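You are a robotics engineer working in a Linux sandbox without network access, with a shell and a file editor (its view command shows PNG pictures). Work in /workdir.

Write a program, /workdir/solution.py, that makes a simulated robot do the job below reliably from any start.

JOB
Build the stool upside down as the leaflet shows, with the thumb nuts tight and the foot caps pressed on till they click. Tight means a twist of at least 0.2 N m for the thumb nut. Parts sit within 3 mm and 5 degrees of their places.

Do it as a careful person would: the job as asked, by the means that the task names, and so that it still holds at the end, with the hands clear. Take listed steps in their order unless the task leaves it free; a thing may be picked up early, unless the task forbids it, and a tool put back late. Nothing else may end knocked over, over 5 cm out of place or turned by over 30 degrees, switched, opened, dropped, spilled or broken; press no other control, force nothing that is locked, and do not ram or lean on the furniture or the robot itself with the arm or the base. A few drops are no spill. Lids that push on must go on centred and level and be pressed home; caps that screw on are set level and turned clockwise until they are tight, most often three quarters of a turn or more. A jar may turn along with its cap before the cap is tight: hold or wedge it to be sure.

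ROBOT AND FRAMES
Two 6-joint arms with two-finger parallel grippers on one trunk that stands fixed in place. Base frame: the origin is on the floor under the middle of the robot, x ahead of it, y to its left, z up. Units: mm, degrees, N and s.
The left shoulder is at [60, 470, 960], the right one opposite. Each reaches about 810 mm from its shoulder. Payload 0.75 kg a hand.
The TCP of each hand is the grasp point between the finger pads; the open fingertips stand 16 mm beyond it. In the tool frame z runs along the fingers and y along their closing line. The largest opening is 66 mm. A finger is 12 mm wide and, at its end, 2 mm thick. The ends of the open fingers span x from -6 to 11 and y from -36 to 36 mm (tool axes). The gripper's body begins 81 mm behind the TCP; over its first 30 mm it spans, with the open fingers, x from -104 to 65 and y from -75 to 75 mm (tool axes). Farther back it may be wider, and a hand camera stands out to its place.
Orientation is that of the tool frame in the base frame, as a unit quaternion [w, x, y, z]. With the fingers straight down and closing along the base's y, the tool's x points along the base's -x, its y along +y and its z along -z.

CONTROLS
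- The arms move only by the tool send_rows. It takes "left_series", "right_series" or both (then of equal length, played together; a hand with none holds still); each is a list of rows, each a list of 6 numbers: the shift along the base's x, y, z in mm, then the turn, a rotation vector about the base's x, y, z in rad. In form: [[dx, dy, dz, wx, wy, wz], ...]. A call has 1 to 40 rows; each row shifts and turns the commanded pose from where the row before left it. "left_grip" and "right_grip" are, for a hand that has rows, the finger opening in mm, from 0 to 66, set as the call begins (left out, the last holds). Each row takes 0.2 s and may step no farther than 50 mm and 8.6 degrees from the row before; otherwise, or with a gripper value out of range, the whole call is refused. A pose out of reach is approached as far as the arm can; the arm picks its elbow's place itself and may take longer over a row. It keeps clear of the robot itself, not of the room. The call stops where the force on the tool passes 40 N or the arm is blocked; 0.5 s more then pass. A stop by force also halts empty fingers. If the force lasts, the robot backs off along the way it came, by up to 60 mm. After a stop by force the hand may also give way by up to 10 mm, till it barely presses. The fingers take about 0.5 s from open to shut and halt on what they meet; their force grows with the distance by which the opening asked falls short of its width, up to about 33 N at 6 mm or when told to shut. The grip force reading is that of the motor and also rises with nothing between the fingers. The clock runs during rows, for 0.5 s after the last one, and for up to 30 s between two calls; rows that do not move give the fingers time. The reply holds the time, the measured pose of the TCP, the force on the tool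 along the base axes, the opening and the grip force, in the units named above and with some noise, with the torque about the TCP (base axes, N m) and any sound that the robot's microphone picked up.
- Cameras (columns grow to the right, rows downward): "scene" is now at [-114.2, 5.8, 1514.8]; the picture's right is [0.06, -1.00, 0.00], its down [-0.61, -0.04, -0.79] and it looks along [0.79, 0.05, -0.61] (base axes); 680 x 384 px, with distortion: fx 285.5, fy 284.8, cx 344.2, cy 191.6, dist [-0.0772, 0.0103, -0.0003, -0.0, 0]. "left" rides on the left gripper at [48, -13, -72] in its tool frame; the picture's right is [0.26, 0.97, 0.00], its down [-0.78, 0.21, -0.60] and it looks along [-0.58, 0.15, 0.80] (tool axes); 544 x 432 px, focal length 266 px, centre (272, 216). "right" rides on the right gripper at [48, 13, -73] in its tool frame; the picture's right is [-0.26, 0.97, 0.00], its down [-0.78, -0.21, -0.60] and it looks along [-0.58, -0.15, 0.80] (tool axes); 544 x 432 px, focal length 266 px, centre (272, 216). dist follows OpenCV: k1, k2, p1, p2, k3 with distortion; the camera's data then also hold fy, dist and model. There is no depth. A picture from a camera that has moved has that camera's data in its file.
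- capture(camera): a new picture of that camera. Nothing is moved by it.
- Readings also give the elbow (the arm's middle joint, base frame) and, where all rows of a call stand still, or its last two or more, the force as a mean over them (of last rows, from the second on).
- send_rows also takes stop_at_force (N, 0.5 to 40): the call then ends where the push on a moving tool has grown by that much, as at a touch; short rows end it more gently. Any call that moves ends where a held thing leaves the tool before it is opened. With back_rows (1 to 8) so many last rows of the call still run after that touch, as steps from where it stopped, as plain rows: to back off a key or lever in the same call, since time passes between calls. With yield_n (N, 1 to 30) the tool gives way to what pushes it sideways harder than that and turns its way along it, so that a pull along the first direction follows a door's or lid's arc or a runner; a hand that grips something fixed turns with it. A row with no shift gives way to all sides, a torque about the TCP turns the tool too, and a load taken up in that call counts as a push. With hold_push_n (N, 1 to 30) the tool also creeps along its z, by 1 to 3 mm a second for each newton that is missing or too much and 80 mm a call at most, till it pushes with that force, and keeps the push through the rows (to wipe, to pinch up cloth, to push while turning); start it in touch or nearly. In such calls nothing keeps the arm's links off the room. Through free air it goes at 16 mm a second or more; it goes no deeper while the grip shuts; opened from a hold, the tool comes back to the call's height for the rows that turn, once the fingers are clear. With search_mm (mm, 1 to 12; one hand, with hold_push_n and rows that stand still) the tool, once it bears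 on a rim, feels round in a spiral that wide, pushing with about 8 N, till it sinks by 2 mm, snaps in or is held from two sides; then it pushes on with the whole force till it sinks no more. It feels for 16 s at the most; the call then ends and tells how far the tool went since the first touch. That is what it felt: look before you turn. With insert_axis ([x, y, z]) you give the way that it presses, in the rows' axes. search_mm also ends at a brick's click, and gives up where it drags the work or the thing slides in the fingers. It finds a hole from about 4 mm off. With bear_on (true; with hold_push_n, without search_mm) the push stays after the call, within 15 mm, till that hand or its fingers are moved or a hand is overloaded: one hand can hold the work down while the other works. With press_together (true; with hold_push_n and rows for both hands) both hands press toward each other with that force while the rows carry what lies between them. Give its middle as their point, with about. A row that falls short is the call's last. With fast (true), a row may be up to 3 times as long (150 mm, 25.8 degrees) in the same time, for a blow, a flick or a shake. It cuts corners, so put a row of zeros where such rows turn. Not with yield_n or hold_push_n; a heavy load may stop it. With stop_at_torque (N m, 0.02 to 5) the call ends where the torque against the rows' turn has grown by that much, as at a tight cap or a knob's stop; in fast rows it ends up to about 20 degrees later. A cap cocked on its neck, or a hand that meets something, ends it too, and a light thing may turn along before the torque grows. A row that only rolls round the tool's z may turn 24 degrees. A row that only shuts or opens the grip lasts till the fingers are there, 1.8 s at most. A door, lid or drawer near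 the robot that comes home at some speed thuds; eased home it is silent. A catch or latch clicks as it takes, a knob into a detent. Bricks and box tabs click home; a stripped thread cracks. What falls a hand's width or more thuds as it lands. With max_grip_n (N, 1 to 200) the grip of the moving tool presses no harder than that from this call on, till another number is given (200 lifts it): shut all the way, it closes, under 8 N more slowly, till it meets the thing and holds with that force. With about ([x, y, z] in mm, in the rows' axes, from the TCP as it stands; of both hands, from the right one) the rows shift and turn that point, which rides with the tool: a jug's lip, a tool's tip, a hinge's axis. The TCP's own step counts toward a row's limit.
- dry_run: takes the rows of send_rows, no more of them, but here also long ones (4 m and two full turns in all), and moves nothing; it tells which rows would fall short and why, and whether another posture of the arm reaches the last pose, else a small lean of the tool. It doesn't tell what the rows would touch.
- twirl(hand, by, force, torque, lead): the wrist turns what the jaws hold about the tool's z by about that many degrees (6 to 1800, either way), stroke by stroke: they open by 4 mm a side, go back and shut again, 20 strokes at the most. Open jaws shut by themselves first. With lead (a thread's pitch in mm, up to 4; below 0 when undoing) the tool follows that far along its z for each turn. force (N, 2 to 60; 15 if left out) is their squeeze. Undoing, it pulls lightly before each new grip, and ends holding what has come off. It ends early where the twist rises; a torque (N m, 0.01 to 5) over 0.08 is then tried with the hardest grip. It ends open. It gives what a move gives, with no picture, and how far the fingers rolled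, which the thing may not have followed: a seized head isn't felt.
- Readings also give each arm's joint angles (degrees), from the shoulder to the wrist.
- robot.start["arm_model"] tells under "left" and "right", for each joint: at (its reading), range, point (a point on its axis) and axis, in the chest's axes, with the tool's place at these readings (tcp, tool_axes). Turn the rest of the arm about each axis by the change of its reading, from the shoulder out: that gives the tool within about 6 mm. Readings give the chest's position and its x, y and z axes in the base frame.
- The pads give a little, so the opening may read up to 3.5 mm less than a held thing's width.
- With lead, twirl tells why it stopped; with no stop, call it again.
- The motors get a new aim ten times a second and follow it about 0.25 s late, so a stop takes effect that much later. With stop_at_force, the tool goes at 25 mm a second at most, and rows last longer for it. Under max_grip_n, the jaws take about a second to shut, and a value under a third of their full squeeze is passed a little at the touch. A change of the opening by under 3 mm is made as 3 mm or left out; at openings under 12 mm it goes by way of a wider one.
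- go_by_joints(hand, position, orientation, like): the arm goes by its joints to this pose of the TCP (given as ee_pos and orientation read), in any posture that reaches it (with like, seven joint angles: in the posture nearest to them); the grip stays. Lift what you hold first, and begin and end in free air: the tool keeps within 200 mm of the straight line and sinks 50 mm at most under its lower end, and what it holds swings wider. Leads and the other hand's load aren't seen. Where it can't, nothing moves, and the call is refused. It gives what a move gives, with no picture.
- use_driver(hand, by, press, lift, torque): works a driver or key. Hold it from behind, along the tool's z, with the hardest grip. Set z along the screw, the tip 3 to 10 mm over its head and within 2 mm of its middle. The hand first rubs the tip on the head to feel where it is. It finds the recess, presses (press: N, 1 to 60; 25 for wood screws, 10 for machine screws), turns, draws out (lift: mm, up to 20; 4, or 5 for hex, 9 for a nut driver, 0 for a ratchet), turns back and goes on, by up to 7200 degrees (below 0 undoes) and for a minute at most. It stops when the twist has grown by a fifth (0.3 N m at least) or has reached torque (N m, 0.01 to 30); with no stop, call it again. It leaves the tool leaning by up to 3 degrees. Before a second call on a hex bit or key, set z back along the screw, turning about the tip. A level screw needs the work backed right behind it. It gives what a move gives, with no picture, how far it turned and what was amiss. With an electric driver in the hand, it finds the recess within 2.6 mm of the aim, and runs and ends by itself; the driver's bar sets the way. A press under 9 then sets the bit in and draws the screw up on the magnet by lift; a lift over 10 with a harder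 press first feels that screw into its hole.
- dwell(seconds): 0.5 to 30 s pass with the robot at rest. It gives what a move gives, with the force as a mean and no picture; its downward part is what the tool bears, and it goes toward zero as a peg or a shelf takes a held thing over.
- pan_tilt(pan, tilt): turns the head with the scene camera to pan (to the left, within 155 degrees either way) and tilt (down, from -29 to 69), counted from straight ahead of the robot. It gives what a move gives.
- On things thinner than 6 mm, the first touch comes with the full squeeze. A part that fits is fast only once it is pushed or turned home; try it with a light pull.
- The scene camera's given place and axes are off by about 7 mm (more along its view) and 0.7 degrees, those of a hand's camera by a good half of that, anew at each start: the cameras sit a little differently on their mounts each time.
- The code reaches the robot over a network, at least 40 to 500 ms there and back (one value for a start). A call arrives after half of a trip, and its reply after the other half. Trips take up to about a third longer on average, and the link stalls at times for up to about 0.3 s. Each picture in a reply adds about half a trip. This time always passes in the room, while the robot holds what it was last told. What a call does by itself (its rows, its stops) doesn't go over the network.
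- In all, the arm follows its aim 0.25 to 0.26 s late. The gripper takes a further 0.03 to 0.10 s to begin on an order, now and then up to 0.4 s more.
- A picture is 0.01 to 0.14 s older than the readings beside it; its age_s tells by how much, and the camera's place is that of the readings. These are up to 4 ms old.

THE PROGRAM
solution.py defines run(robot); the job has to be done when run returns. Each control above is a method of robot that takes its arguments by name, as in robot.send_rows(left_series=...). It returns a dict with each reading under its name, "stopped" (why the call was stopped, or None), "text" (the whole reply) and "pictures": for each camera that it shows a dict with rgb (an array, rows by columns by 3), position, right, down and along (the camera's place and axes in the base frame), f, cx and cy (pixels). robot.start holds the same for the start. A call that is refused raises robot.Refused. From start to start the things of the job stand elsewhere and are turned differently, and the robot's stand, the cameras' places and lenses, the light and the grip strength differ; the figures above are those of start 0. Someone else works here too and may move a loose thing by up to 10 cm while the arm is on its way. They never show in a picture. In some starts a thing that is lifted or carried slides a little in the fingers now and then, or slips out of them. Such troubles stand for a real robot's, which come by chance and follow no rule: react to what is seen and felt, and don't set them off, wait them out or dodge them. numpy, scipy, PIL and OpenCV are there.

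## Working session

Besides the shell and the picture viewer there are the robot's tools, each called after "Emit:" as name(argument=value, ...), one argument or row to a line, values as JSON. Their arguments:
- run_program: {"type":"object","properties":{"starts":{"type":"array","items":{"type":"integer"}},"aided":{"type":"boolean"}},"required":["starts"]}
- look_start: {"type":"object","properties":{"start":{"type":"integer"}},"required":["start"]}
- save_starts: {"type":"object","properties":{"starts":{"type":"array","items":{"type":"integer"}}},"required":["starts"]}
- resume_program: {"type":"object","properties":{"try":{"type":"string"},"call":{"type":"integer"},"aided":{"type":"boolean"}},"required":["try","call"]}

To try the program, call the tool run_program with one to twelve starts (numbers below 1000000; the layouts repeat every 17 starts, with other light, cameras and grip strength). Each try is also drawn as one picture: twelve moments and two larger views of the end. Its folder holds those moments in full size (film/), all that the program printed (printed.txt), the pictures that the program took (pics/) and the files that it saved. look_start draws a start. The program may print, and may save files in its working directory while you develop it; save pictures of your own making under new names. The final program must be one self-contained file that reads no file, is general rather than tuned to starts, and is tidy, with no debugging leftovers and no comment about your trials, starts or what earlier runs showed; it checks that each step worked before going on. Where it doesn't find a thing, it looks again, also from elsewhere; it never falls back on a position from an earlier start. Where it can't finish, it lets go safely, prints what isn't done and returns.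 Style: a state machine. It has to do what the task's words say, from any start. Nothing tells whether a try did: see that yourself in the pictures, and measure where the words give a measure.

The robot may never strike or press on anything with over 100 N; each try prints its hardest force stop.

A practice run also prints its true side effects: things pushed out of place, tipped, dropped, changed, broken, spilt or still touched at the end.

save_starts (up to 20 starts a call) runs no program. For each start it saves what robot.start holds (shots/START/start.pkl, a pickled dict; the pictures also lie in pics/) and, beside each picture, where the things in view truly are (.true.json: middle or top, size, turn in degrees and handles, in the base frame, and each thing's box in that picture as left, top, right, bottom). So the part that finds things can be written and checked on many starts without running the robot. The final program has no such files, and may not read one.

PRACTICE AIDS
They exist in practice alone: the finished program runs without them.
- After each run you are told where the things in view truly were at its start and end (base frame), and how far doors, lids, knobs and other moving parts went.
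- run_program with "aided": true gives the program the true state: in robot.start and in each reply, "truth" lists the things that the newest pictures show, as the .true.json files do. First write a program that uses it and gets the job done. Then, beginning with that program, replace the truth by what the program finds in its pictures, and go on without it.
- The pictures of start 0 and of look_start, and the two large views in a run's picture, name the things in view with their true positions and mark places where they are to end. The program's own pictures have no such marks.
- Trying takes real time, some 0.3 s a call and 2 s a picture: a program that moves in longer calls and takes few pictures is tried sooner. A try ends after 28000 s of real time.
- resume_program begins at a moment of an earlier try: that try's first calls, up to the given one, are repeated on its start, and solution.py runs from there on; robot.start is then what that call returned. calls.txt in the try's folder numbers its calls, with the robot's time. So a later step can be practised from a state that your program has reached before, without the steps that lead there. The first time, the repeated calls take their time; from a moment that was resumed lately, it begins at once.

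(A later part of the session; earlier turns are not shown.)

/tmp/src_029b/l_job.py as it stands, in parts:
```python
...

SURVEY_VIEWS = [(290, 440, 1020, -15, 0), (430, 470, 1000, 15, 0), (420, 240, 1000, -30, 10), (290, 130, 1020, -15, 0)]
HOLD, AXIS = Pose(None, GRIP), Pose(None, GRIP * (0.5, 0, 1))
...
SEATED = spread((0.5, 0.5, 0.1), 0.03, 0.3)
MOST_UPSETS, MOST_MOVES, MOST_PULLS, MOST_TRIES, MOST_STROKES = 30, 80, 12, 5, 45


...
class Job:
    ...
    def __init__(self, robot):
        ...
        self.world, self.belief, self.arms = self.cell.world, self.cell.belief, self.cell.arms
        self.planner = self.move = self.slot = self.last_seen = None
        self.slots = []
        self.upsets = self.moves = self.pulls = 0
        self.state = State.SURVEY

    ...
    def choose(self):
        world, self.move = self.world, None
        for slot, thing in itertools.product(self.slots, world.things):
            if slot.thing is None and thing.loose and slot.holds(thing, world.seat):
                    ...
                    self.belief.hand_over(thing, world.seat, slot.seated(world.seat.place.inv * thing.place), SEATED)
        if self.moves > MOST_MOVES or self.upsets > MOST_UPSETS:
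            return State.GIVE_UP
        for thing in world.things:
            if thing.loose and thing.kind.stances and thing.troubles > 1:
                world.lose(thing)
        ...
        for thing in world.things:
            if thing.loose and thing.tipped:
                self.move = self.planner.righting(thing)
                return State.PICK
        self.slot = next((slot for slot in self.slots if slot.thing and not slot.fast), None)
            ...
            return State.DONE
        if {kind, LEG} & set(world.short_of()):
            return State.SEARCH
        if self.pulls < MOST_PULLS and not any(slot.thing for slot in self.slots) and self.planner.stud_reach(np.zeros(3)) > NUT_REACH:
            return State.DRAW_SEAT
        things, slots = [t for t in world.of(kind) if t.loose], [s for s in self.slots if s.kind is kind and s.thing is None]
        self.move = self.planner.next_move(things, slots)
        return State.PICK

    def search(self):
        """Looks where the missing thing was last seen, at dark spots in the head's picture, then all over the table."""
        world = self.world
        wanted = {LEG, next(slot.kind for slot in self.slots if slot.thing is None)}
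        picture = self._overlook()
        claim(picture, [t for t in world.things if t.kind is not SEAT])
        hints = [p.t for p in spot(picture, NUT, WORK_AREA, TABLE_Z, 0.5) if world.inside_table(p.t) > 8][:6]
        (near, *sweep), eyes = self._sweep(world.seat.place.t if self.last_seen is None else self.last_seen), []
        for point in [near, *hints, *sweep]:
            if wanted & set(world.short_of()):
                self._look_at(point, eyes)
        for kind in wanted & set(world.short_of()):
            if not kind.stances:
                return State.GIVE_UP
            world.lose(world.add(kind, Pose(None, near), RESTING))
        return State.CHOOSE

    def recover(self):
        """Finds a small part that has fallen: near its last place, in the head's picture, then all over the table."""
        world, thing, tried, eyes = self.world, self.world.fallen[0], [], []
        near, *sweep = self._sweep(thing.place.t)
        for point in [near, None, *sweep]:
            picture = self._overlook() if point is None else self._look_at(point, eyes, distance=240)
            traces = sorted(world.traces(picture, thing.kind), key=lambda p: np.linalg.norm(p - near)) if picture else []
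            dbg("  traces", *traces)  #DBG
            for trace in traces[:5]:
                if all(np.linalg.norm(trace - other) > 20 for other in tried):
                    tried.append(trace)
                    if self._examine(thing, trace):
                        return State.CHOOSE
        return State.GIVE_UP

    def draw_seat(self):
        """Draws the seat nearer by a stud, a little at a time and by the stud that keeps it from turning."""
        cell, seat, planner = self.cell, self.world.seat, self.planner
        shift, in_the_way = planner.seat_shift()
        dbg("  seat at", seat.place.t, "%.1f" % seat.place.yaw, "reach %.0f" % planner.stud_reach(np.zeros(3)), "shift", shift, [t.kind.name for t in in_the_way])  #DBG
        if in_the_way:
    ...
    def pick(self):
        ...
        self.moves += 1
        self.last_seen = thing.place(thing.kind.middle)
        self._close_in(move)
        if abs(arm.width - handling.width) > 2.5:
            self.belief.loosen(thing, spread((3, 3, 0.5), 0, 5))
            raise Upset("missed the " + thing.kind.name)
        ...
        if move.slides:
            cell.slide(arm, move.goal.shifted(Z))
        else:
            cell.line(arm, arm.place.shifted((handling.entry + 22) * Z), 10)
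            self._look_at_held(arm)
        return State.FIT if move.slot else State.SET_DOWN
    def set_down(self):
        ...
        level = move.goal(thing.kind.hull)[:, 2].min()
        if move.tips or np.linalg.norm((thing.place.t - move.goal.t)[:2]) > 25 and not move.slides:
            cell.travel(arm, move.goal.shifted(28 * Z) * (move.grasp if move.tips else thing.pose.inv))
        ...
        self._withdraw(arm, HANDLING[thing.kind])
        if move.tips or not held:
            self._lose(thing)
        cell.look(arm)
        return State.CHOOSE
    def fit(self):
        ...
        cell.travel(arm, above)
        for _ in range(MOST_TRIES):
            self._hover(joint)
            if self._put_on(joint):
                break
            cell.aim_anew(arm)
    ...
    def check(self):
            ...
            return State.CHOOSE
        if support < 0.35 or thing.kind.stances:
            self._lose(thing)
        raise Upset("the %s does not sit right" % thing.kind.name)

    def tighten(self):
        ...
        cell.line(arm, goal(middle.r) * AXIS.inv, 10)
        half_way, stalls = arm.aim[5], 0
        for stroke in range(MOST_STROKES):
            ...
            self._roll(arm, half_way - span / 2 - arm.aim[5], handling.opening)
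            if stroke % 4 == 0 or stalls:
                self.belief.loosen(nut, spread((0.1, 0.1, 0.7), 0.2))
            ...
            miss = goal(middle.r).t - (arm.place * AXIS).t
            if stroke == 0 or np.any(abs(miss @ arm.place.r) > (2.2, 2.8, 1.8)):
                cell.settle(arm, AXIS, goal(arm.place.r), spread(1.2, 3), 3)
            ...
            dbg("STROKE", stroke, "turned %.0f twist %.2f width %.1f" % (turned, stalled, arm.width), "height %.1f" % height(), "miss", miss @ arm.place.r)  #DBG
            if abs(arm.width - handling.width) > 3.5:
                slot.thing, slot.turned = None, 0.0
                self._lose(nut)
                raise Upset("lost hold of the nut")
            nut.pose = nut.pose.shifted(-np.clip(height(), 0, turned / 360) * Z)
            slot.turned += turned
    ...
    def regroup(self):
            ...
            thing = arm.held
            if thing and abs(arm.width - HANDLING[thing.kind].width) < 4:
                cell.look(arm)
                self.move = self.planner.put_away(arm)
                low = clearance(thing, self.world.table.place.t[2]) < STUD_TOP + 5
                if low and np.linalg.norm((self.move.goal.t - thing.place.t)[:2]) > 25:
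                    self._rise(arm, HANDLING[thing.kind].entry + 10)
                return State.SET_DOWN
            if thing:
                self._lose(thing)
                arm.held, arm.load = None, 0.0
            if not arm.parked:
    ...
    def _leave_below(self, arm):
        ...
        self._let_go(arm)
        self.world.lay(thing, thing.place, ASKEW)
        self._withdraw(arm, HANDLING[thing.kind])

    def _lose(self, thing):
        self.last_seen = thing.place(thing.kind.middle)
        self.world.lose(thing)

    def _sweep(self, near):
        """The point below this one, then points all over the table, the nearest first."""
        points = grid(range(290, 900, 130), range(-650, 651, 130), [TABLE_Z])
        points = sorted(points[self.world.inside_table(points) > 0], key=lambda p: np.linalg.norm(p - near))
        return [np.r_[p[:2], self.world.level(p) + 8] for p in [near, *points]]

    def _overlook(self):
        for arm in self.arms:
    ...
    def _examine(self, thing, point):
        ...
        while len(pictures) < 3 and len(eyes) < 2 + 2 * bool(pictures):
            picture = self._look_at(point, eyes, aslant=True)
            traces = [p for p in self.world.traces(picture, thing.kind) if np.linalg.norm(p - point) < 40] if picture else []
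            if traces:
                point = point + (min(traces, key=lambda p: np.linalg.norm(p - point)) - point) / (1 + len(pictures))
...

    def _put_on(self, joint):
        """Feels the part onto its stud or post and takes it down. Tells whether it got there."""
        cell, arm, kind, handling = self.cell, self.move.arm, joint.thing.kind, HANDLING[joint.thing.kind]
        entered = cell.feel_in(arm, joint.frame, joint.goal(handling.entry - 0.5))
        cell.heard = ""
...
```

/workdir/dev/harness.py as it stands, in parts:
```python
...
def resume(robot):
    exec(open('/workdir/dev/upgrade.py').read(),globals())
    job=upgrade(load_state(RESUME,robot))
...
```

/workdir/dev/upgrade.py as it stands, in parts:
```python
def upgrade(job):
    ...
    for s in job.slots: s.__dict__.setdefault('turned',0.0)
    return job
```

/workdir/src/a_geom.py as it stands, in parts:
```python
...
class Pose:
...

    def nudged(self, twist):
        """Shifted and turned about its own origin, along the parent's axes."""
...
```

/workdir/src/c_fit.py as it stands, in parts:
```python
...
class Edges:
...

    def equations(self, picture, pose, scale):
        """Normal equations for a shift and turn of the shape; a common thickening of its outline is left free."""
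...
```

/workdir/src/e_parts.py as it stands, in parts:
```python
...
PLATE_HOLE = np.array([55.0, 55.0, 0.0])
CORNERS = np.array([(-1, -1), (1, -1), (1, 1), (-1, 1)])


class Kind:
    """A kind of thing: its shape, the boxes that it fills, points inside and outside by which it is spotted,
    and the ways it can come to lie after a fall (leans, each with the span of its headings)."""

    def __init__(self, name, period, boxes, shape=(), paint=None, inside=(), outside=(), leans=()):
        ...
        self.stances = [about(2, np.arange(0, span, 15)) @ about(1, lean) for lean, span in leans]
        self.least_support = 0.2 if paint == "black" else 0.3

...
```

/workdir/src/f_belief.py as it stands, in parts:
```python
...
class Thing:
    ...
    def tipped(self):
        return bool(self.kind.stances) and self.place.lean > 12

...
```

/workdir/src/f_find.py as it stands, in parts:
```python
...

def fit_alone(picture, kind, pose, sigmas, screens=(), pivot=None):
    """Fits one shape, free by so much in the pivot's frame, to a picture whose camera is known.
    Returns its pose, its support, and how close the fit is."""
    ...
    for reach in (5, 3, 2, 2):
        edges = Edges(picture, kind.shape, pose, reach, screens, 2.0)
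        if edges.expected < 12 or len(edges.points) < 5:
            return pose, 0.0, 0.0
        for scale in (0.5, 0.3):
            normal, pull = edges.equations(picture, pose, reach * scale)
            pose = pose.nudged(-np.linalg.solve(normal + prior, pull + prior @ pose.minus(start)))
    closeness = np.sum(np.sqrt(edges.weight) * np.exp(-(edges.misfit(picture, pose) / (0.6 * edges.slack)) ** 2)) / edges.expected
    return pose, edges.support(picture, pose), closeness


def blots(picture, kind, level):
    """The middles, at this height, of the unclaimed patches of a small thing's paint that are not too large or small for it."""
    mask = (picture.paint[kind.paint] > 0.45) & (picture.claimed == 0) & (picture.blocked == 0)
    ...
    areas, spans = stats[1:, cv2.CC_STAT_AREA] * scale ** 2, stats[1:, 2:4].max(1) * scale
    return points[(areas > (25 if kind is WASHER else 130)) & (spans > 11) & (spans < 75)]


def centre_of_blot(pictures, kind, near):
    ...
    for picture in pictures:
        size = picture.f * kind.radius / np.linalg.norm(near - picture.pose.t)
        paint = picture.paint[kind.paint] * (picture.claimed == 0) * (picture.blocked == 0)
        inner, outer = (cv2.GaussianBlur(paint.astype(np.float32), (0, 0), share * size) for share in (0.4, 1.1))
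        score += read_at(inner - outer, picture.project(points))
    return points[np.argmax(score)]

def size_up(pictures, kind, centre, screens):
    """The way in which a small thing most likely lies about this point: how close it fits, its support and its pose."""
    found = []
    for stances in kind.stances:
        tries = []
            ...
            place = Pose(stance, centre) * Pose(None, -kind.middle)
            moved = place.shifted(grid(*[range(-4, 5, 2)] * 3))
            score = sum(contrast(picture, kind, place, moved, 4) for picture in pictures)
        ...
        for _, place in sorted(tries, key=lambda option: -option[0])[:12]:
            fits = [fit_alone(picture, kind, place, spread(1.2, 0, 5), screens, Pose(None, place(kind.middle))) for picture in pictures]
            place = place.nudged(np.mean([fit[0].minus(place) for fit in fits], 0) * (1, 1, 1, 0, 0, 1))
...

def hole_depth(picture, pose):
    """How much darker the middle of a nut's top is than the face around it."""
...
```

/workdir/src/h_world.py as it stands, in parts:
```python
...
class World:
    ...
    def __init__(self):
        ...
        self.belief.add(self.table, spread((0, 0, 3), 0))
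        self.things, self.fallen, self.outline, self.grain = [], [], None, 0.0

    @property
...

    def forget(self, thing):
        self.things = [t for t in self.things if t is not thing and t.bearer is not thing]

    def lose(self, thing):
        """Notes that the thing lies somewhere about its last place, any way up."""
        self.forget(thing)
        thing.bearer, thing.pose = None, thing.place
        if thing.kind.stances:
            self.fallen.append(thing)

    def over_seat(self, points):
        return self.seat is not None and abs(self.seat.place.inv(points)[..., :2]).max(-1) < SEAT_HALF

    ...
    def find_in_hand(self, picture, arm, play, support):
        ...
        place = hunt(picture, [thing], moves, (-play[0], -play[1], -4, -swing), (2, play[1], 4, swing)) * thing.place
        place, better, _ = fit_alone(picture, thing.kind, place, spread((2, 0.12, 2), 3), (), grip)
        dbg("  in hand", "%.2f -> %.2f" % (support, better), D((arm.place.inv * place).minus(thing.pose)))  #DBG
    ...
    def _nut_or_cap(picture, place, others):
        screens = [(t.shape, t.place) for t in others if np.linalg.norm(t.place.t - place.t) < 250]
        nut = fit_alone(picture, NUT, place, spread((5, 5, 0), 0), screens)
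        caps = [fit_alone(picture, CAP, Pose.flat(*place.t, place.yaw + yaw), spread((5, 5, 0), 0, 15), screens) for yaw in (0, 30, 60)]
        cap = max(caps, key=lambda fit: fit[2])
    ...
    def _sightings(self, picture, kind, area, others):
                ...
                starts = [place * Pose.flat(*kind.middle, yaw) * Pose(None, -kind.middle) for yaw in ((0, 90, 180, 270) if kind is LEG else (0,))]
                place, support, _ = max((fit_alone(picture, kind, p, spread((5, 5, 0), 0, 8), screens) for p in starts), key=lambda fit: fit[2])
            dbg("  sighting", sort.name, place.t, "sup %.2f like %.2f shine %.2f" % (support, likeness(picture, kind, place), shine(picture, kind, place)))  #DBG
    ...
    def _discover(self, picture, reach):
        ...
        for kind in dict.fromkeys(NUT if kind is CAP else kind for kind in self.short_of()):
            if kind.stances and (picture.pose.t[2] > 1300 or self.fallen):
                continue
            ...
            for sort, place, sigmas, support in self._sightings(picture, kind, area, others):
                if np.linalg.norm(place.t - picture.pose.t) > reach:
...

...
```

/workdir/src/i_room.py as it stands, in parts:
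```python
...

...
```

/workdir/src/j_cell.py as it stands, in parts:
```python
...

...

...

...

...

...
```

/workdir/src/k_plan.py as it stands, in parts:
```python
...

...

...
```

```bash
cd /workdir; cat > /tmp/ed1.py <<'EOF'
exec(open('/workdir/dev/ed.py').read())
sub('a_geom',('''    def nudged(self, twist):''','''    def levelled(self, point):
        """Turned upright the shortest way, about this point of its own."""
        r = turn(unit(np.cross(self.r[:, 2], Z)) * math.radians(self.lean)) @ self.r
        return Pose(r, self(point) - r @ point)

    def nudged(self, twist):'''))
sub('e_parts',('''        self.least_support =''','''        self.small, self.blot_height = bool(leans), min(self.middle[2], 35)
        self.least_support ='''),
 ('and the ways it can come to lie after a fall','and, if it is small, the ways it can come to lie after a fall'))
sub('f_belief',('return bool(self.kind.stances) and self.place.lean > 12','return self.place.lean > (12 if self.kind.small else 4)'))
sub('f_find',
 ('''def fit_alone(picture, kind, pose, sigmas, screens=(), pivot=None):
    """Fits one shape, free by so much in the pivot's frame, to a picture whose camera is known.''',
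  '''def fit_alone(pictures, kind, pose, sigmas, screens=(), pivot=None):
    """Fits one shape, free by so much in the pivot's frame, to pictures whose cameras are known.'''),
 ('''        edges = Edges(picture, kind.shape, pose, reach, screens, 2.0)
        if edges.expected < 12 or len(edges.points) < 5:
            return pose, 0.0, 0.0
        for scale in (0.5, 0.3):
            normal, pull = edges.equations(picture, pose, reach * scale)
            pose = pose.nudged(-np.linalg.solve(normal + prior, pull + prior @ pose.minus(start)))
    closeness = np.sum(np.sqrt(edges.weight) * np.exp(-(edges.misfit(picture, pose) / (0.6 * edges.slack)) ** 2)) / edges.expected
    return pose, edges.support(picture, pose), closeness
''','''        found = [(Edges(picture, kind.shape, pose, reach, screens, 2.0), picture) for picture in pictures]
        found = [(edges, picture) for edges, picture in found if edges.expected >= 12 and len(edges.points) >= 5]
        if not found:
            return pose, 0.0, 0.0
        for scale in (0.5, 0.3):
            normal, pull = map(sum, zip(*(edges.equations(picture, pose, reach * scale) for edges, picture in found)))
            pose = pose.nudged(-np.linalg.solve(normal + prior, pull + prior @ pose.minus(start)))
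    return pose, *np.mean([(edges.support(picture, pose), edges.closeness(picture, pose)) for edges, picture in found], 0)
'''),
 ("patches of a small thing's paint","patches of a thing's paint"),
 ('''    return points[(areas > (25 if kind is WASHER else 130)) & (spans > 11) & (spans < 75)]
''','''    if kind.small:
        return points[(areas > (25 if kind is WASHER else 130)) & (spans > 11) & (spans < 75)]
    return points[(areas > 600) & (spans > 35) & (spans < 330)]


def unclaimed(picture, kind, near, blur):
    """Where the picture shows the thing's paint and nothing accounts for it, blurred by so many mm at this point."""
    paint = picture.paint[kind.paint] * (picture.claimed == 0) * (picture.blocked == 0)
    return cv2.GaussianBlur(paint.astype(np.float32), (0, 0), picture.f * blur / np.linalg.norm(near - picture.pose.t))
'''),
 ('''        size = picture.f * kind.radius / np.linalg.norm(near - picture.pose.t)
        paint = picture.paint[kind.paint] * (picture.claimed == 0) * (picture.blocked == 0)
        inner, outer = (cv2.GaussianBlur(paint.astype(np.float32), (0, 0), share * size) for share in (0.4, 1.1))
''','''        inner, outer = (unclaimed(picture, kind, near, share * kind.radius) for share in (0.4, 1.1))
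'''),
 ('def size_up(pictures, kind, centre, screens):','def size_up(pictures, kind, centre, screens, upright):'),
 ('for stances in kind.stances:','for stances in kind.stances[:1 if upright else None]:'),
 ('place.shifted(grid(*[range(-4, 5, 2)] * 3))','place.shifted(grid(range(-4, 5, 2), range(-4, 5, 2), range(-8, 7, 2)))'),
 ('fits = [fit_alone(picture, kind,','fits = [fit_alone([picture], kind,'),
 ('''def hole_depth(''','''def locate(pictures, kind, near, screens, floor):
    """The way in which a large thing most likely lies near this point: how close it fits, its support and its pose."""
    dice, beads = np.random.default_rng(0), thing_beads(kind, Pose())
    headings, spins = dice.uniform(0, 360, (2, 1, 12000))
    r = about(2, headings) @ about(1, (115 if kind is LEG else 45) * dice.random(12000) ** 2) @ about(2, spins)
    centre = beads[:, 3] @ beads[:, :3] / beads[:, 3].sum()
    t = np.r_[near[:2], floor] + dice.normal(0, (30, 30, 20), r.shape[:-1])
    for stage, blur in enumerate(np.geomspace(16, 2.5, 14)):
        t[..., 2] = np.maximum(t[..., 2], floor - ((kind.corners - centre) @ r[..., 2, :, None]).min((-2, -1)))
        points = Pose(r, t)(beads[:, :3] - centre)
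        score = sum(np.sqrt(read_at(unclaimed(p, kind, near, blur), p.project(points))) for p in pictures) @ beads[:, 3]
        if stage:
            rows = np.argsort(-score.max(1))[:60 - 4 * stage]
            best = rows, score[rows].argmax(1)
        else:
            best = 0, np.argsort(-score[0])[:60]
        r, t = r[best], t[best]
        places, steps = Pose(r, t) * Pose(None, -centre), dice.normal(0, 0.6 * blur, (len(t), 80, 6)) * np.linspace(0, 1.5, 80)[:, None]
        r, t = turn(steps[..., 3:].reshape(-1, 3) / 60).reshape(len(t), -1, 3, 3) @ r[:, None], t[:, None] + steps[..., :3]
    starts = [places[k] for k in range(len(t))] + [places[k].levelled(centre) for k in range(2)]
    fits = [fit_alone(pictures, kind, place, spread(6, 8), screens, Pose(None, place(centre))) for place in starts]
    locate.all = fits  #DBG
    return max(fits, key=lambda fit: fit[2])[::-1]


def hole_depth('''))
sub('c_fit',('''    def equations(self''','''    def closeness(self, picture, pose):
        """Like the support, but the higher the nearer and the clearer the edges are."""
        return np.sum(np.sqrt(self.weight) * np.exp(-(self.misfit(picture, pose) / (0.6 * self.slack)) ** 2)) / self.expected

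    def equations(self'''))
sub('h_world',
 ('''self.outline, self.grain = [], [], None, 0.0''','''self.outline, self.grain = [], [], None, 0.0
        self.last_seen = {}'''),
 ('''    def forget(self, thing):
''','''    def forget(self, thing):
        self.last_seen[thing.kind] = thing.place(thing.kind.middle)
'''),
 ('''    def lose(self, thing):
        """Notes that the thing lies somewhere about its last place, any way up."""
        self.forget(thing)
        thing.bearer, thing.pose = None, thing.place
        if thing.kind.stances:
            self.fallen.append(thing)
''','''    def lose(self, thing):
        self.forget(thing)
        self.miss(thing.kind)

    def miss(self, kind):
        """Notes that a thing of this kind lies somewhere about the place where one was last seen, any way up."""
        near = self.last_seen.get(kind, self.seat.place.t)
        self.fallen.append(Thing(Pose(None, (*near[:2], self.level(near) + kind.blot_height)), None, kind))
'''),
 ('fit_alone(picture, thing.kind, place, spread((2, 0.12','fit_alone([picture], thing.kind, place, spread((2, 0.12'),
 ('nut = fit_alone(picture,','nut = fit_alone([picture],'),
 ('caps = [fit_alone(picture,','caps = [fit_alone([picture],'),
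 ('max((fit_alone(picture,','max((fit_alone([picture],'),
 ('if kind.stances and (picture.pose.t[2] > 1300 or self.fallen):','if kind.small and (picture.pose.t[2] > 1300 or self.fallen):'),
 ('''                if np.linalg.norm(place.t - picture.pose.t) > reach:
''','''                if np.linalg.norm(place.t - picture.pose.t) > reach or kind is NUT and self._taken(place.t):
'''),
 ('''    def traces(self, picture, kind):''','''    def _taken(self, point):
        """Whether one of the larger things on the table stands at this point."""
        return any(np.all(abs(t.place.inv(point) - t.kind.middle)[:2] < (t.kind.corners.max(0) - t.kind.middle)[:2] + 6)
                   for t in self.things if t.kind in (REST, RACK, STRAP, LEG))

    def hints(self, picture):
        """Where to look for what is wanting: at its last place, at dark spots in the head's picture, at things of which there are too many."""
        short = self.short_of()
        claim(picture, [t for t in self.things if t.kind is not SEAT])
        spots = [p.t for p in spot(picture, NUT, WORK_AREA, TABLE_Z, 0.5) if self.inside_table(p.t) > 8 and not self._taken(p.t)]
        doubted = [t for t in self.things if t.loose and len(self.of(t.kind)) > STOCK.get(t.kind, 9) or t.kind is RACK and WASHER in short]
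        last = [self.last_seen[kind] for kind in short if kind.small and kind in self.last_seen]
        return [*last, *spots[:6] * (NUT in short or CAP in short), *(t.place.t for t in sorted(doubted, key=lambda t: t.clarity))]

    def traces(self, picture, kind):'''),
 ('if t.kind.paint in ("black", "steel")], 2)','if t.kind.paint in (kind.paint, "black", "steel")], 2)'),
 ('level = self.table.place.t[2] + kind.middle[2]','level = self.table.place.t[2] + kind.blot_height'),
 ('''        screens = [(t.shape, t.place) for t in self.things if np.linalg.norm(t.place.t - near) < 200]
        centre = centre_of_blot(pictures, thing.kind, near)
        kinds = {kind for kind in self.short_of() + [t.kind for t in self.fallen] if kind.stances and kind.paint == thing.kind.paint}
        closeness, support, place, kind = max(((*size_up(pictures, k, centre, screens), k) for k in kinds), key=lambda option: option[0])
''','''        screens = [(t.shape, t.place) for t in self.things if np.linalg.norm(t.place.t - near) < 200 + thing.kind.radius]
        kind, floor, on_stud = thing.kind, self.table.place.t[2], False
        if kind.small:
            centre = centre_of_blot(pictures, kind, near)
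            on_stud = np.linalg.norm((self.seat.place.inv(centre) - STUDS)[:, :2], axis=1).min() < 6
            kinds = [k for k in STOCK if k.small and k.paint == kind.paint and len(self.of(k)) < STOCK[k]]
            options = [(*size_up(pictures, k, centre, screens, on_stud), k) for k in kinds or [kind]]
            closeness, support, place, kind = max(options, key=lambda option: option[0])
        else:
            closeness, support, place = locate(pictures, kind, near, screens, floor)
'''),
 ('''        if closeness < 0.2 or support < 0.42 or place(kind.hull)[:, 2].min() < self.table.place.t[2] - 4:
''','''        if (support < 0.25 if on_stud else closeness < 0.2 or support < 0.42) or place(kind.hull)[:, 2].min() < floor - 4:
'''),
 ('spread(1.5, 4 if place.lean > 5 else 1, 4))','spread(1.5, 4 if place.lean > 5 and kind.small else 1, 4))'))
sub('e_parts',('''CORNERS = np.array([(-1, -1), (1, -1), (1, 1), (-1, 1)])
''','''CORNERS = np.array([(-1, -1), (1, -1), (1, 1), (-1, 1)])
STUDS = np.c_[CORNERS * STUD_AT, np.full(4, 33.0)]
'''))
sub('i_room',
 ('''BODY_BEADS =''','''FALLEN_LEG = Kind("fallen leg", 0, (-110, 110, -110, 110, -60, 165))
BODY_BEADS ='''),
 ('''        return Room([(ROBOT, Pose()), *standing], world''','''        standing += [(FALLEN_LEG, t.place) for t in world.fallen if t.kind is LEG and t is not without]
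        return Room([(ROBOT, Pose()), *standing], world'''))
sub('j_cell',
 ('def feel_in(self, arm, frame, goal):','def feel_in(self, arm, frame, goal, depth):'),
 ('if height < -2.8 or touches > 5:','if height < -depth or touches > 5:'),
 ('return height < -2.8','return height < -depth'),
 ('''    def slide(self, arm, goal):
        """Slides what the arm holds over the table, which bears the weight that the shoulder cannot."""
        arm.sliding = True
        try:
            self.line(arm, goal * arm.held.pose.inv, 9, free=False)
        finally:
''','''    def slide(self, arm, goal):
        """Slides or tips what the arm holds, a little at a time, on the table, which bears the weight that the shoulder cannot."""
        thing, arm.sliding = arm.held, True
        start, twist = thing.place, goal.minus(thing.place)
        lows = [place(thing.kind.hull)[:, 2].min() for place in (start, goal)]
        count = int(max(np.linalg.norm(twist[:3]) / 35, np.linalg.norm(twist[3:]) / 0.3)) + 1
        try:
            for share in np.arange(1, count + 1) / count:
                place = start.nudged(share * twist)
                place = place.shifted((np.interp(share, (0, 1), lows) + 1 - place(thing.kind.hull)[:, 2].min()) * Z)
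                self.line(arm, place * thing.pose.inv, 9, free=False)
                self.look(arm)
        finally:
'''))
sub('k_plan',
 ('''how many ways round, and how far the hand may lean."""''','''how many ways round, and how far the hand may lean.
    A leg has low grasps too, by which it is slid."""'''),
 ('offsets=(0,), watched=(), play=(7, 2), most_slip=6.5):','offsets=(0,), low=None, watched=(), play=(7, 2), most_slip=6.5):'),
 ('''        self.tilts, self.offsets = grid(range(-most_tilt, most_tilt + 1, 5), offsets).T
        leaning = Pose(about(1, self.tilts) @ DOWN, self.offsets[:, None] * X + height * Z) * Pose(None, -GRIP)
''','''        styles = grid(range(-most_tilt, most_tilt + 1, 5), offsets, [height])
        if low:
            styles = np.vstack([styles, grid((-65, -55, -45, 45, 50, 55, 60, 65, 70), offsets, [low])])
        self.tilts, self.offsets, self.low = styles[:, 0], styles[:, 1], styles[:, 2] < height
        leaning = Pose(about(1, self.tilts) @ DOWN, styles[:, 1:] @ (X, Z)) * Pose(None, -GRIP)
'''),
 ('standoff=75, play=(54, 6)','standoff=75, low=75, play=(54, 6)'),
 ('''NUT_REACH = 4.0, 2.0, 90.0, 642.0
STUDS = np.c_[CORNERS * STUD_AT, np.full(4, 33.0)]
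''','''WORK_REACH = 4.0, 2.0, 90.0, 642.0
'''),
 ('''            costs = costs + (rolls[0] * rolls[1] < 0) * beyond(HANDLING[LEG].tilts, 25, 8)
''','''            costs = costs + (rolls[0] * rolls[1] < 0) * beyond(HANDLING[LEG].tilts, 25, 8)
            costs = costs + np.where(lifted, 50 * HANDLING[LEG].low, 6 * ~HANDLING[LEG].low)
'''),
 ('''    def put_away(self, arm):''','''    def raising(self, leg):
        """The move that tips a toppled leg up about its lowest edge."""
        place, handling, room = leg.place, HANDLING[LEG], Room.of(self.world, leg)
        foot = LEG.hull[LEG.hull[:, 2] == 0]
        goal = place.levelled(foot[np.argmin(place(foot)[:, 2])])
        goal = goal.shifted((self.world.level(goal(LEG.middle)) - goal.t[2]) * Z)
        axis, options = unit(np.cross(place.r[:, 2], Z)), []
        for arm, skew in itertools.product(self.arms, (0, 45)):
            spun = Pose(about(2, skew))
            first, second = (self.ratings(arm, LEG, pose * spun, room) for pose in (place, goal))
            closing = (place * spun * handling.grasps).r[..., 1]
            costs = first.cost + second.cost + 30 * (1 - (closing @ axis) ** 2) + 50 * handling.low + skew / 15
            costs += 100 * (abs(first.roll - second.roll) > 150)
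            index = np.unravel_index(np.argmin(costs), costs.shape)
            options.append(Move(min(costs[index], 1e3), arm, leg, spun * handling.grasps[index], goal))
        move = cheapest(options)
        move.slides = move.tips = True
        return move

    def put_away(self, arm):'''),
 ('tips = bool(thing.kind.stances) and thing.place.lean > 30','tips = thing.kind.small and thing.place.lean > 30'),
 ('''    def stud_reach(self, shifts):
        """How far the worst stud is from its nearer shoulder, after each of these shifts of the seat."""
        studs = self.world.seat.place(STUDS) + np.asarray(shifts)[..., None, :]
        return np.min([np.linalg.norm((studs - arm.shoulder)[..., :2], axis=-1) for arm in self.arms], 0).max(-1)
''','''    def reach(self, shifts):
        """How far the worst stud, or post with a margin for the leg's weight, is from its nearer shoulder after each of these shifts."""
        points = self.world.seat.place(np.vstack([STUDS, STUDS * POST_AT / STUD_AT])) + np.asarray(shifts)[..., None, :]
        ways = np.min([np.linalg.norm((points - arm.shoulder)[..., :2], axis=-1) for arm in self.arms], 0)
        return np.max(ways + np.repeat((0, 10), 4), -1)
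'''),
 ('The shift that brings all studs within reach','The shift that brings the whole stool within reach'),
 ('beyond(self.stud_reach(shifts), NUT_REACH - 10, 5)','beyond(self.reach(shifts), WORK_REACH - 10, 5)'),
 ('def view(self, point, shunned=(), distance=170, aslant=False):','def view(self, point, shunned=(), distance=170, aslant=False, sought=None):'),
 ('(170, 200, 240, 320)).T','(170, 200, 240, 320, 380)).T'),
 ('6 * (room.gaps(sight_lines).min(1) < 5)','6 * (Room.of(self.world, sought).gaps(sight_lines).min(1) < 5)'))
sub('l_job',
 ('[(290, 440, 1020, -15, 0), (430, 470, 1000, 15, 0), (420, 240, 1000, -30, 10), (290, 130, 1020, -15, 0)]',
  '[(290, 130, 1020, -15, 0), (420, 240, 1000, -30, 10), (430, 470, 1000, 15, 0), (290, 440, 1020, -15, 0)]'),
 ('''MOST_UPSETS, MOST_MOVES, MOST_PULLS, MOST_TRIES, MOST_STROKES = 30, 80, 12, 5, 45
''','''MOST_UPSETS, MOST_MOVES, MOST_SEARCHES, MOST_PULLS, MOST_STROKES = 30, 80, 20, 14, 45
DITHER = np.array([(0, 0, 0), (0, 0, 0), (1, 0, 0), (-0.5, 0.9, 0), (-0.5, -0.9, 0)])
'''),
 ('''        self.planner = self.move = self.slot = self.last_seen = None
        self.slots = []
        self.upsets = self.moves = self.pulls = 0
''','''        self.planner = self.move = self.slot = None
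        self.slots, self.waived = [], {RACK}
        self.upsets = self.moves = self.searches = self.pulls = self.fumbles = 0
'''),
 ('''        world, self.move = self.world, None
''','''        world, self.move, self.fumbles = self.world, None, 0
'''),
 ('if self.moves > MOST_MOVES or self.upsets > MOST_UPSETS:','if self.moves > MOST_MOVES or self.upsets > MOST_UPSETS or self.searches > MOST_SEARCHES:'),
 ('if thing.loose and thing.kind.stances and thing.troubles > 1:','if thing.loose and thing is not world.seat and thing.troubles > 1:'),
 ('''            if thing.loose and thing.tipped:
                self.move = self.planner.righting(thing)
''','''            if thing.loose and (thing.tipped if thing.kind.small else thing.kind is LEG and thing.place.lean > 40):
                self.move = self.planner.righting(thing) if thing.kind.small else self.planner.raising(thing)
'''),
 ('''        if {kind, LEG} & set(world.short_of()):
            return State.SEARCH
        if self.pulls < MOST_PULLS and not any(slot.thing for slot in self.slots) and self.planner.stud_reach(np.zeros(3)) > NUT_REACH:
            return State.DRAW_SEAT
        things, slots = [t for t in world.of(kind) if t.loose], [s for s in self.slots if s.kind is kind and s.thing is None]
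''','''        things, slots = [t for t in world.of(kind) if t.loose], [s for s in self.slots if s.kind is kind and s.thing is None]
        if not things or set(world.short_of()) - self.waived:
            return State.SEARCH
        if self.pulls < MOST_PULLS and not any(slot.thing for slot in self.slots) and self.planner.reach(np.zeros(3)) > WORK_REACH:
            return State.DRAW_SEAT
'''),
 ('''"reach %.0f" % planner.stud_reach(''','''"reach %.0f" % planner.reach('''),
 ('''        self.last_seen = thing.place(thing.kind.middle)
        self._close_in(move)
        if abs(arm.width - handling.width) > 2.5:
''','''        self._close_in(move)
        if abs(arm.width - handling.width) > (8 if move.slides else 2.5):
'''),
 ('''            cell.slide(arm, move.goal.shifted(Z))
        else:
            cell.line(arm, arm.place.shifted((handling.entry + 22) * Z), 10)
''','''            cell.slide(arm, move.goal)
        else:
            lifted = thing.place.levelled(thing.kind.middle * (1, 1, 0)) if thing.tipped and not move.tips else thing.place
            cell.line(arm, lifted.shifted((handling.entry + 22) * Z) * pose.inv, 10)
'''),
 ('if move.tips or np.linalg.norm((thing.place.t - move.goal.t)[:2]) > 25 and not move.slides:','if not move.slides and (move.tips or np.linalg.norm((thing.place.t - move.goal.t)[:2]) > 4):'),
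 ('''        if move.tips or not held:
            self._lose(thing)
''','''        if move.tips or not held:
            self.world.lose(thing)
'''),
 ('''        for _ in range(MOST_TRIES):
            self._hover(joint)
            if self._put_on(joint):
''','''        for aside in DITHER:
            self._hover(joint)
            if self._put_on(joint, aside):
'''),
 ('''        if support < 0.35 or thing.kind.stances:
            self._lose(thing)
''','''        if support < 0.35 or thing.kind.small:
            self.world.lose(thing)
'''),
 ('half_way, stalls = arm.aim[5], 0','half_way, stalls, misses = arm.aim[5], 0, 0'),
 ('if stroke % 4 == 0 or stalls:','if stroke % 4 == 0 or stalls or misses:'),
 ('if stroke == 0 or np.any(','if stroke == 0 or misses or np.any('),
 ('''            if abs(arm.width - handling.width) > 3.5:
                slot.thing, slot.turned = None, 0.0
                self._lose(nut)
                raise Upset("lost hold of the nut")
''','''            misses = misses + 1 if abs(arm.width - handling.width) > 3.5 else 0
            if misses > 2:
                slot.thing, slot.turned = None, 0.0
                self.world.lose(nut)
                raise Upset("lost hold of the nut")
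            if misses:
                continue
'''),
 ('''            if thing and abs(arm.width - HANDLING[thing.kind].width) < 4:
                cell.look(arm)
''','''            if thing and abs(arm.width - HANDLING[thing.kind].width) < 7:
                self.fumbles += 1
                cell.look(arm)
                if self.fumbles > 2:
                    self._leave_below(arm)
                    return State.CHOOSE
'''),
 ('(self.move.goal.t - thing.place.t)[:2]) > 25:','(self.move.goal.t - thing.place.t)[:2]) > 4:'),
 ('''            if thing:
                self._lose(thing)
''','''            if thing:
                self.world.lose(thing)
'''),
 ('''        self.world.lay(thing, thing.place, ASKEW)
        self._withdraw(arm, HANDLING[thing.kind])

    def _lose(self, thing):
        self.last_seen = thing.place(thing.kind.middle)
        self.world.lose(thing)

    def _sweep(self, near):
        """The point below this one, then points all over the table, the nearest first."""
        points = grid(range(290, 900, 130), range(-650, 651, 130), [TABLE_Z])
        points = sorted(points[self.world.inside_table(points) > 0], key=lambda p: np.linalg.norm(p - near))
        return [np.r_[p[:2], self.world.level(p) + 8] for p in [near, *points]]
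''','''        self.world.lose(thing)
        self._withdraw(arm, HANDLING[thing.kind])

    def _sweep(self, near, step):
        """Points all over the table, the nearest to this one first."""
        points = grid(range(290, 900, step), range(-650, 651, step), [TABLE_Z])
        points = sorted(points[self.world.inside_table(points) > 0], key=lambda p: np.linalg.norm(p - near))
        return [np.r_[p[:2], self.world.level(p) + 8] for p in points]
'''),
 ('''            picture = self._look_at(point, eyes, aslant=True)
            traces = [p for p in self.world.traces(picture, thing.kind) if np.linalg.norm(p - point) < 40] if picture else []
''','''            thing.pose = Pose(None, point)
            picture = self._look_at(point, eyes, distance=170 if thing.kind.small else 330, aslant=True, sought=thing)
            traces = self.world.traces(picture, thing.kind) if picture else []
            traces = [p for p in traces if np.linalg.norm(p - point) < 24 + thing.kind.radius]
'''),
 ('def _put_on(self, joint):','def _put_on(self, joint, aside):'),
 ('cell.feel_in(arm, joint.frame, joint.goal(handling.entry - 0.5))','cell.feel_in(arm, joint.frame, joint.goal(handling.entry - 0.5).shifted(aside), 2.0 if kind is NUT else 2.8)'),
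)
s=open('/workdir/src/l_job.py').read()
a,b=s.index('    def search(self):'),s.index('    def draw_seat(self):')
s=s[:a]+'''    def search(self):
        """Looks for what is wanting from the head, then more closely wherever there is a hint of it."""
        world, eyes = self.world, []
        self.searches += 1
        for point in world.hints(self._overlook()):
            if set(world.short_of()) - {RACK}:
                self._look_at(point, eyes)
        for kind in world.short_of():
            if kind in HANDLING and (kind not in self.waived or not any(t.loose for t in world.of(kind))):
                world.miss(kind)
        return State.CHOOSE

    def recover(self):
        """Finds a part that has fallen: near its last place, in the head's picture, then all over the table.
        If it is nowhere to be seen, the work goes on till it is needed."""
        world, thing, tried, eyes = self.world, self.world.fallen[0], [], []
        kind, near = thing.kind, thing.place.t
        for point in [near, None, *self._sweep(near, 130)] if kind.small else [None, near, *self._sweep(near, 260)]:
            if len(world.of(kind)) >= STOCK[kind]:
                break
            picture = self._overlook() if point is None else self._look_at(point, eyes, distance=240 if kind.small else 380, sought=thing)
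            traces = sorted(world.traces(picture, kind), key=lambda p: np.linalg.norm(p - near)) if picture else []
            dbg("  traces", *traces)  #DBG
            for trace in traces[:5]:
                if all(np.linalg.norm(trace - other) > 20 for other in tried):
                    tried.append(trace)
                    if self._examine(thing, trace):
                        return State.CHOOSE
        world.fallen.remove(thing)
        if len(world.of(kind)) < STOCK[kind]:
            if kind in self.waived:
                return State.GIVE_UP
            self.waived.add(kind)
        return State.CHOOSE

'''+s[b:]
open('/workdir/src/l_job.py','w').write(s)
sub('/workdir/dev/upgrade.py',("    return job","    w.__dict__.setdefault('last_seen',{})\n    for k,v in dict(waived={RACK},searches=0,fumbles=0).items(): job.__dict__.setdefault(k,v)\n    if job.planner and job.planner.handicaps[job.arms[0],LEG].shape[1]!=len(HANDLING[LEG].tilts):\n        for a in job.arms: h=job.planner.handicaps[a,LEG]; job.planner.handicaps[a,LEG]=np.c_[h,h[:,[1,3,5,23,24,25,26,27,28]]]\n    return job"))
EOF
python3 /tmp/ed1.py && grep -n "stances\|_lose\|last_seen\|MOST_TRIES\|NUT_REACH" src/*.py | cut -c1-150
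```

```text
src/e_parts.py:25:        self.stances = [about(2, np.arange(0, span, 15)) @ about(1, lean) for lean, span in leans]
src/f_find.py:129:    for stances in kind.stances[:1 if upright else None]:
src/f_find.py:131:        for stance in stances:
src/h_world.py:22:        self.last_seen = {}
src/h_world.py:46:        self.last_seen[thing.kind] = thing.place(thing.kind.middle)
src/h_world.py:55:        near = self.last_seen.get(kind, self.seat.place.t)
src/h_world.py:270:        last = [self.last_seen[kind] for kind in short if kind.small and kind in self.last_seen]
```

```bash
cd /workdir; cat > dev/x10.py <<'EOF'
# drop experiment for legs and straps
DROP_KINDS=(LEG,LEG,STRAP,LEG,STRAP); MOST_DROPS=99
_choose,_set_down=Job.choose,Job.set_down
def choose(self):
    if not hasattr(self,'rng'): self.rng=np.random.default_rng(int(abs(self.arms[0].q[0]*1e4))); self.drops=0
    st=_choose(self)
    if st is State.PICK and not self.move.tips and self.drops<MOST_DROPS:
        kind=DROP_KINDS[self.drops%len(DROP_KINDS)]; self.drops+=1; self.moves=self.upsets=0
        ts=[t for t in self.world.of(kind) if t.loose]; last=[t for t in ts if t.clarity==np.inf]
        if not ts: return st
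        t=max(last,key=lambda t:t.place.lean) if last else min(ts,key=lambda t:least_cost(self.planner._takes(t)))
        self.move=self.planner.to_spot(t); self.move.drop=not self.move.slides
        return State.PICK
    return st
def set_down(self):
    if not getattr(self.move,'drop',0): return _set_down(self)
    arm,thing,w,R=self.move.arm,self.move.thing,self.world,self.rng; room=Room.of(w)
    mode=R.choice(['edge','edge','thing','tilt'])
    for _ in range(600):
        if mode=='edge': p=w.seat.place(np.r_[R.permutation([R.choice([-1,1])*R.uniform(120,180),R.uniform(-140,140)]),SEAT_TOP])
        elif mode=='thing': p=R.choice([t for t in w.things if t.kind in (RACK,REST,NUT,CAP,SEAT)]).place.t+(*R.uniform(-70,70,2),20)
        else: p=np.r_[R.uniform(330,560),R.uniform(-500,500),TABLE_Z]
        if w.inside_table(p)<130 or np.linalg.norm((p-arm.shoulder)[:2])>590: continue
        a=R.uniform(0,360); r=about(2,a)@about(1,R.uniform(20,40) if mode=='tilt' else R.uniform(0,5))@about(2,-a+thing.place.yaw+R.uniform(-60,60))
        place=Pose(r,p+R.uniform(35,80)*Z)*Pose(None,-thing.kind.middle*(1,1,0)); tool=place*thing.pose.inv
        beads=np.vstack([hand_beads(arm,45),thing_beads(thing.kind,thing.pose)])+(0,0,0,6)
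        if room.rate(arm,solve_joints(arm.shoulder,tool)[None],beads)[0]<2: break
    else: return _set_down(self)
    self.cell.travel(arm,place.levelled(thing.kind.middle)*thing.pose.inv); self.cell.line(arm,tool)
    self.cell.grip(arm,45); dbg('DROPPED',mode,thing.kind.name,p,'lean %.0f'%thing.place.lean)
    raise Upset('dropped on purpose')
Job.choose,Job.set_down=choose,set_down
EOF
python3 dev/build.py dev dev/x10.py "STOP_AT=lambda job: job.upsets>=10 or _S.now>650"
cat > /tmp/t1.py <<'EOF'
exec(open('/workdir/dev/lib.py').read())
import time
job=load_job('029_start2',sorted(int(f[:-4]) for f in os.listdir('/workdir/runs/029_start2/states'))[1])
job.planner=Planner(job.world,job.arms,pickle.load(open('/workdir/runs/029_start2/start.pkl','rb'))) if 0 else job.planner
print(job.planner.reach(np.zeros(3)), job.planner.seat_shift())
for leg in job.world.of(LEG):
    t=time.time(); m=job.planner.to_spot(leg); print(leg.place.t, m.cost, m.slides, m.grasp(GRIP), time.time()-t)
leg=job.world.of(LEG)[0]
for r in (about(0,90),about(1,-90),turn(unit(np.array([-1,1,0]))*math.radians(107))):
    p=Pose(about(2,40)@r,(450,330,740)); p=p.shifted((740-p(LEG.hull)[:,2].min())*Z); job.world.lay(leg,p,RESTING)
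    m=job.planner.raising(leg); print(m.cost,m.arm.name,180-(p*m.grasp).lean,180-(m.goal*m.grasp).lean,m.goal.t,m.goal.lean)
EOF
python3 /tmp/t1.py
```

```text
2937 lines
760.7250618444181 (array([-140.,  -20.,    0.]), [<__main__.Thing object at 0x7fc4bdb588d0>])
[ 666.58 -197.52  740.74] 13.07717984612706 True [ 0.  0. 75.] 1.2806384563446045
[ 761.85 -334.15  740.69] 18.232817589591853 True [ 0.  0. 75.] 1.3361809253692627
[588.74 360.19 740.7 ] 8.427402142494078 False [  0.   0. 130.] 1.3830721378326416
[838.29 360.32 740.69] 45.0188227756353 True [  0.   0. 130.] 1.1417348384857178
1000.0 left 25.0 65.0 [444.86 336.13 740.71] 1.2074182697257333e-06
8.444584769418016 left 50.0 40.00000000000003 [456.13 335.14 740.71] 1.2074182697257333e-06
13.266701707665685 left 77.0 30.00000000000003 [438.21 195.27 740.71] 1.2074182697257333e-06
```

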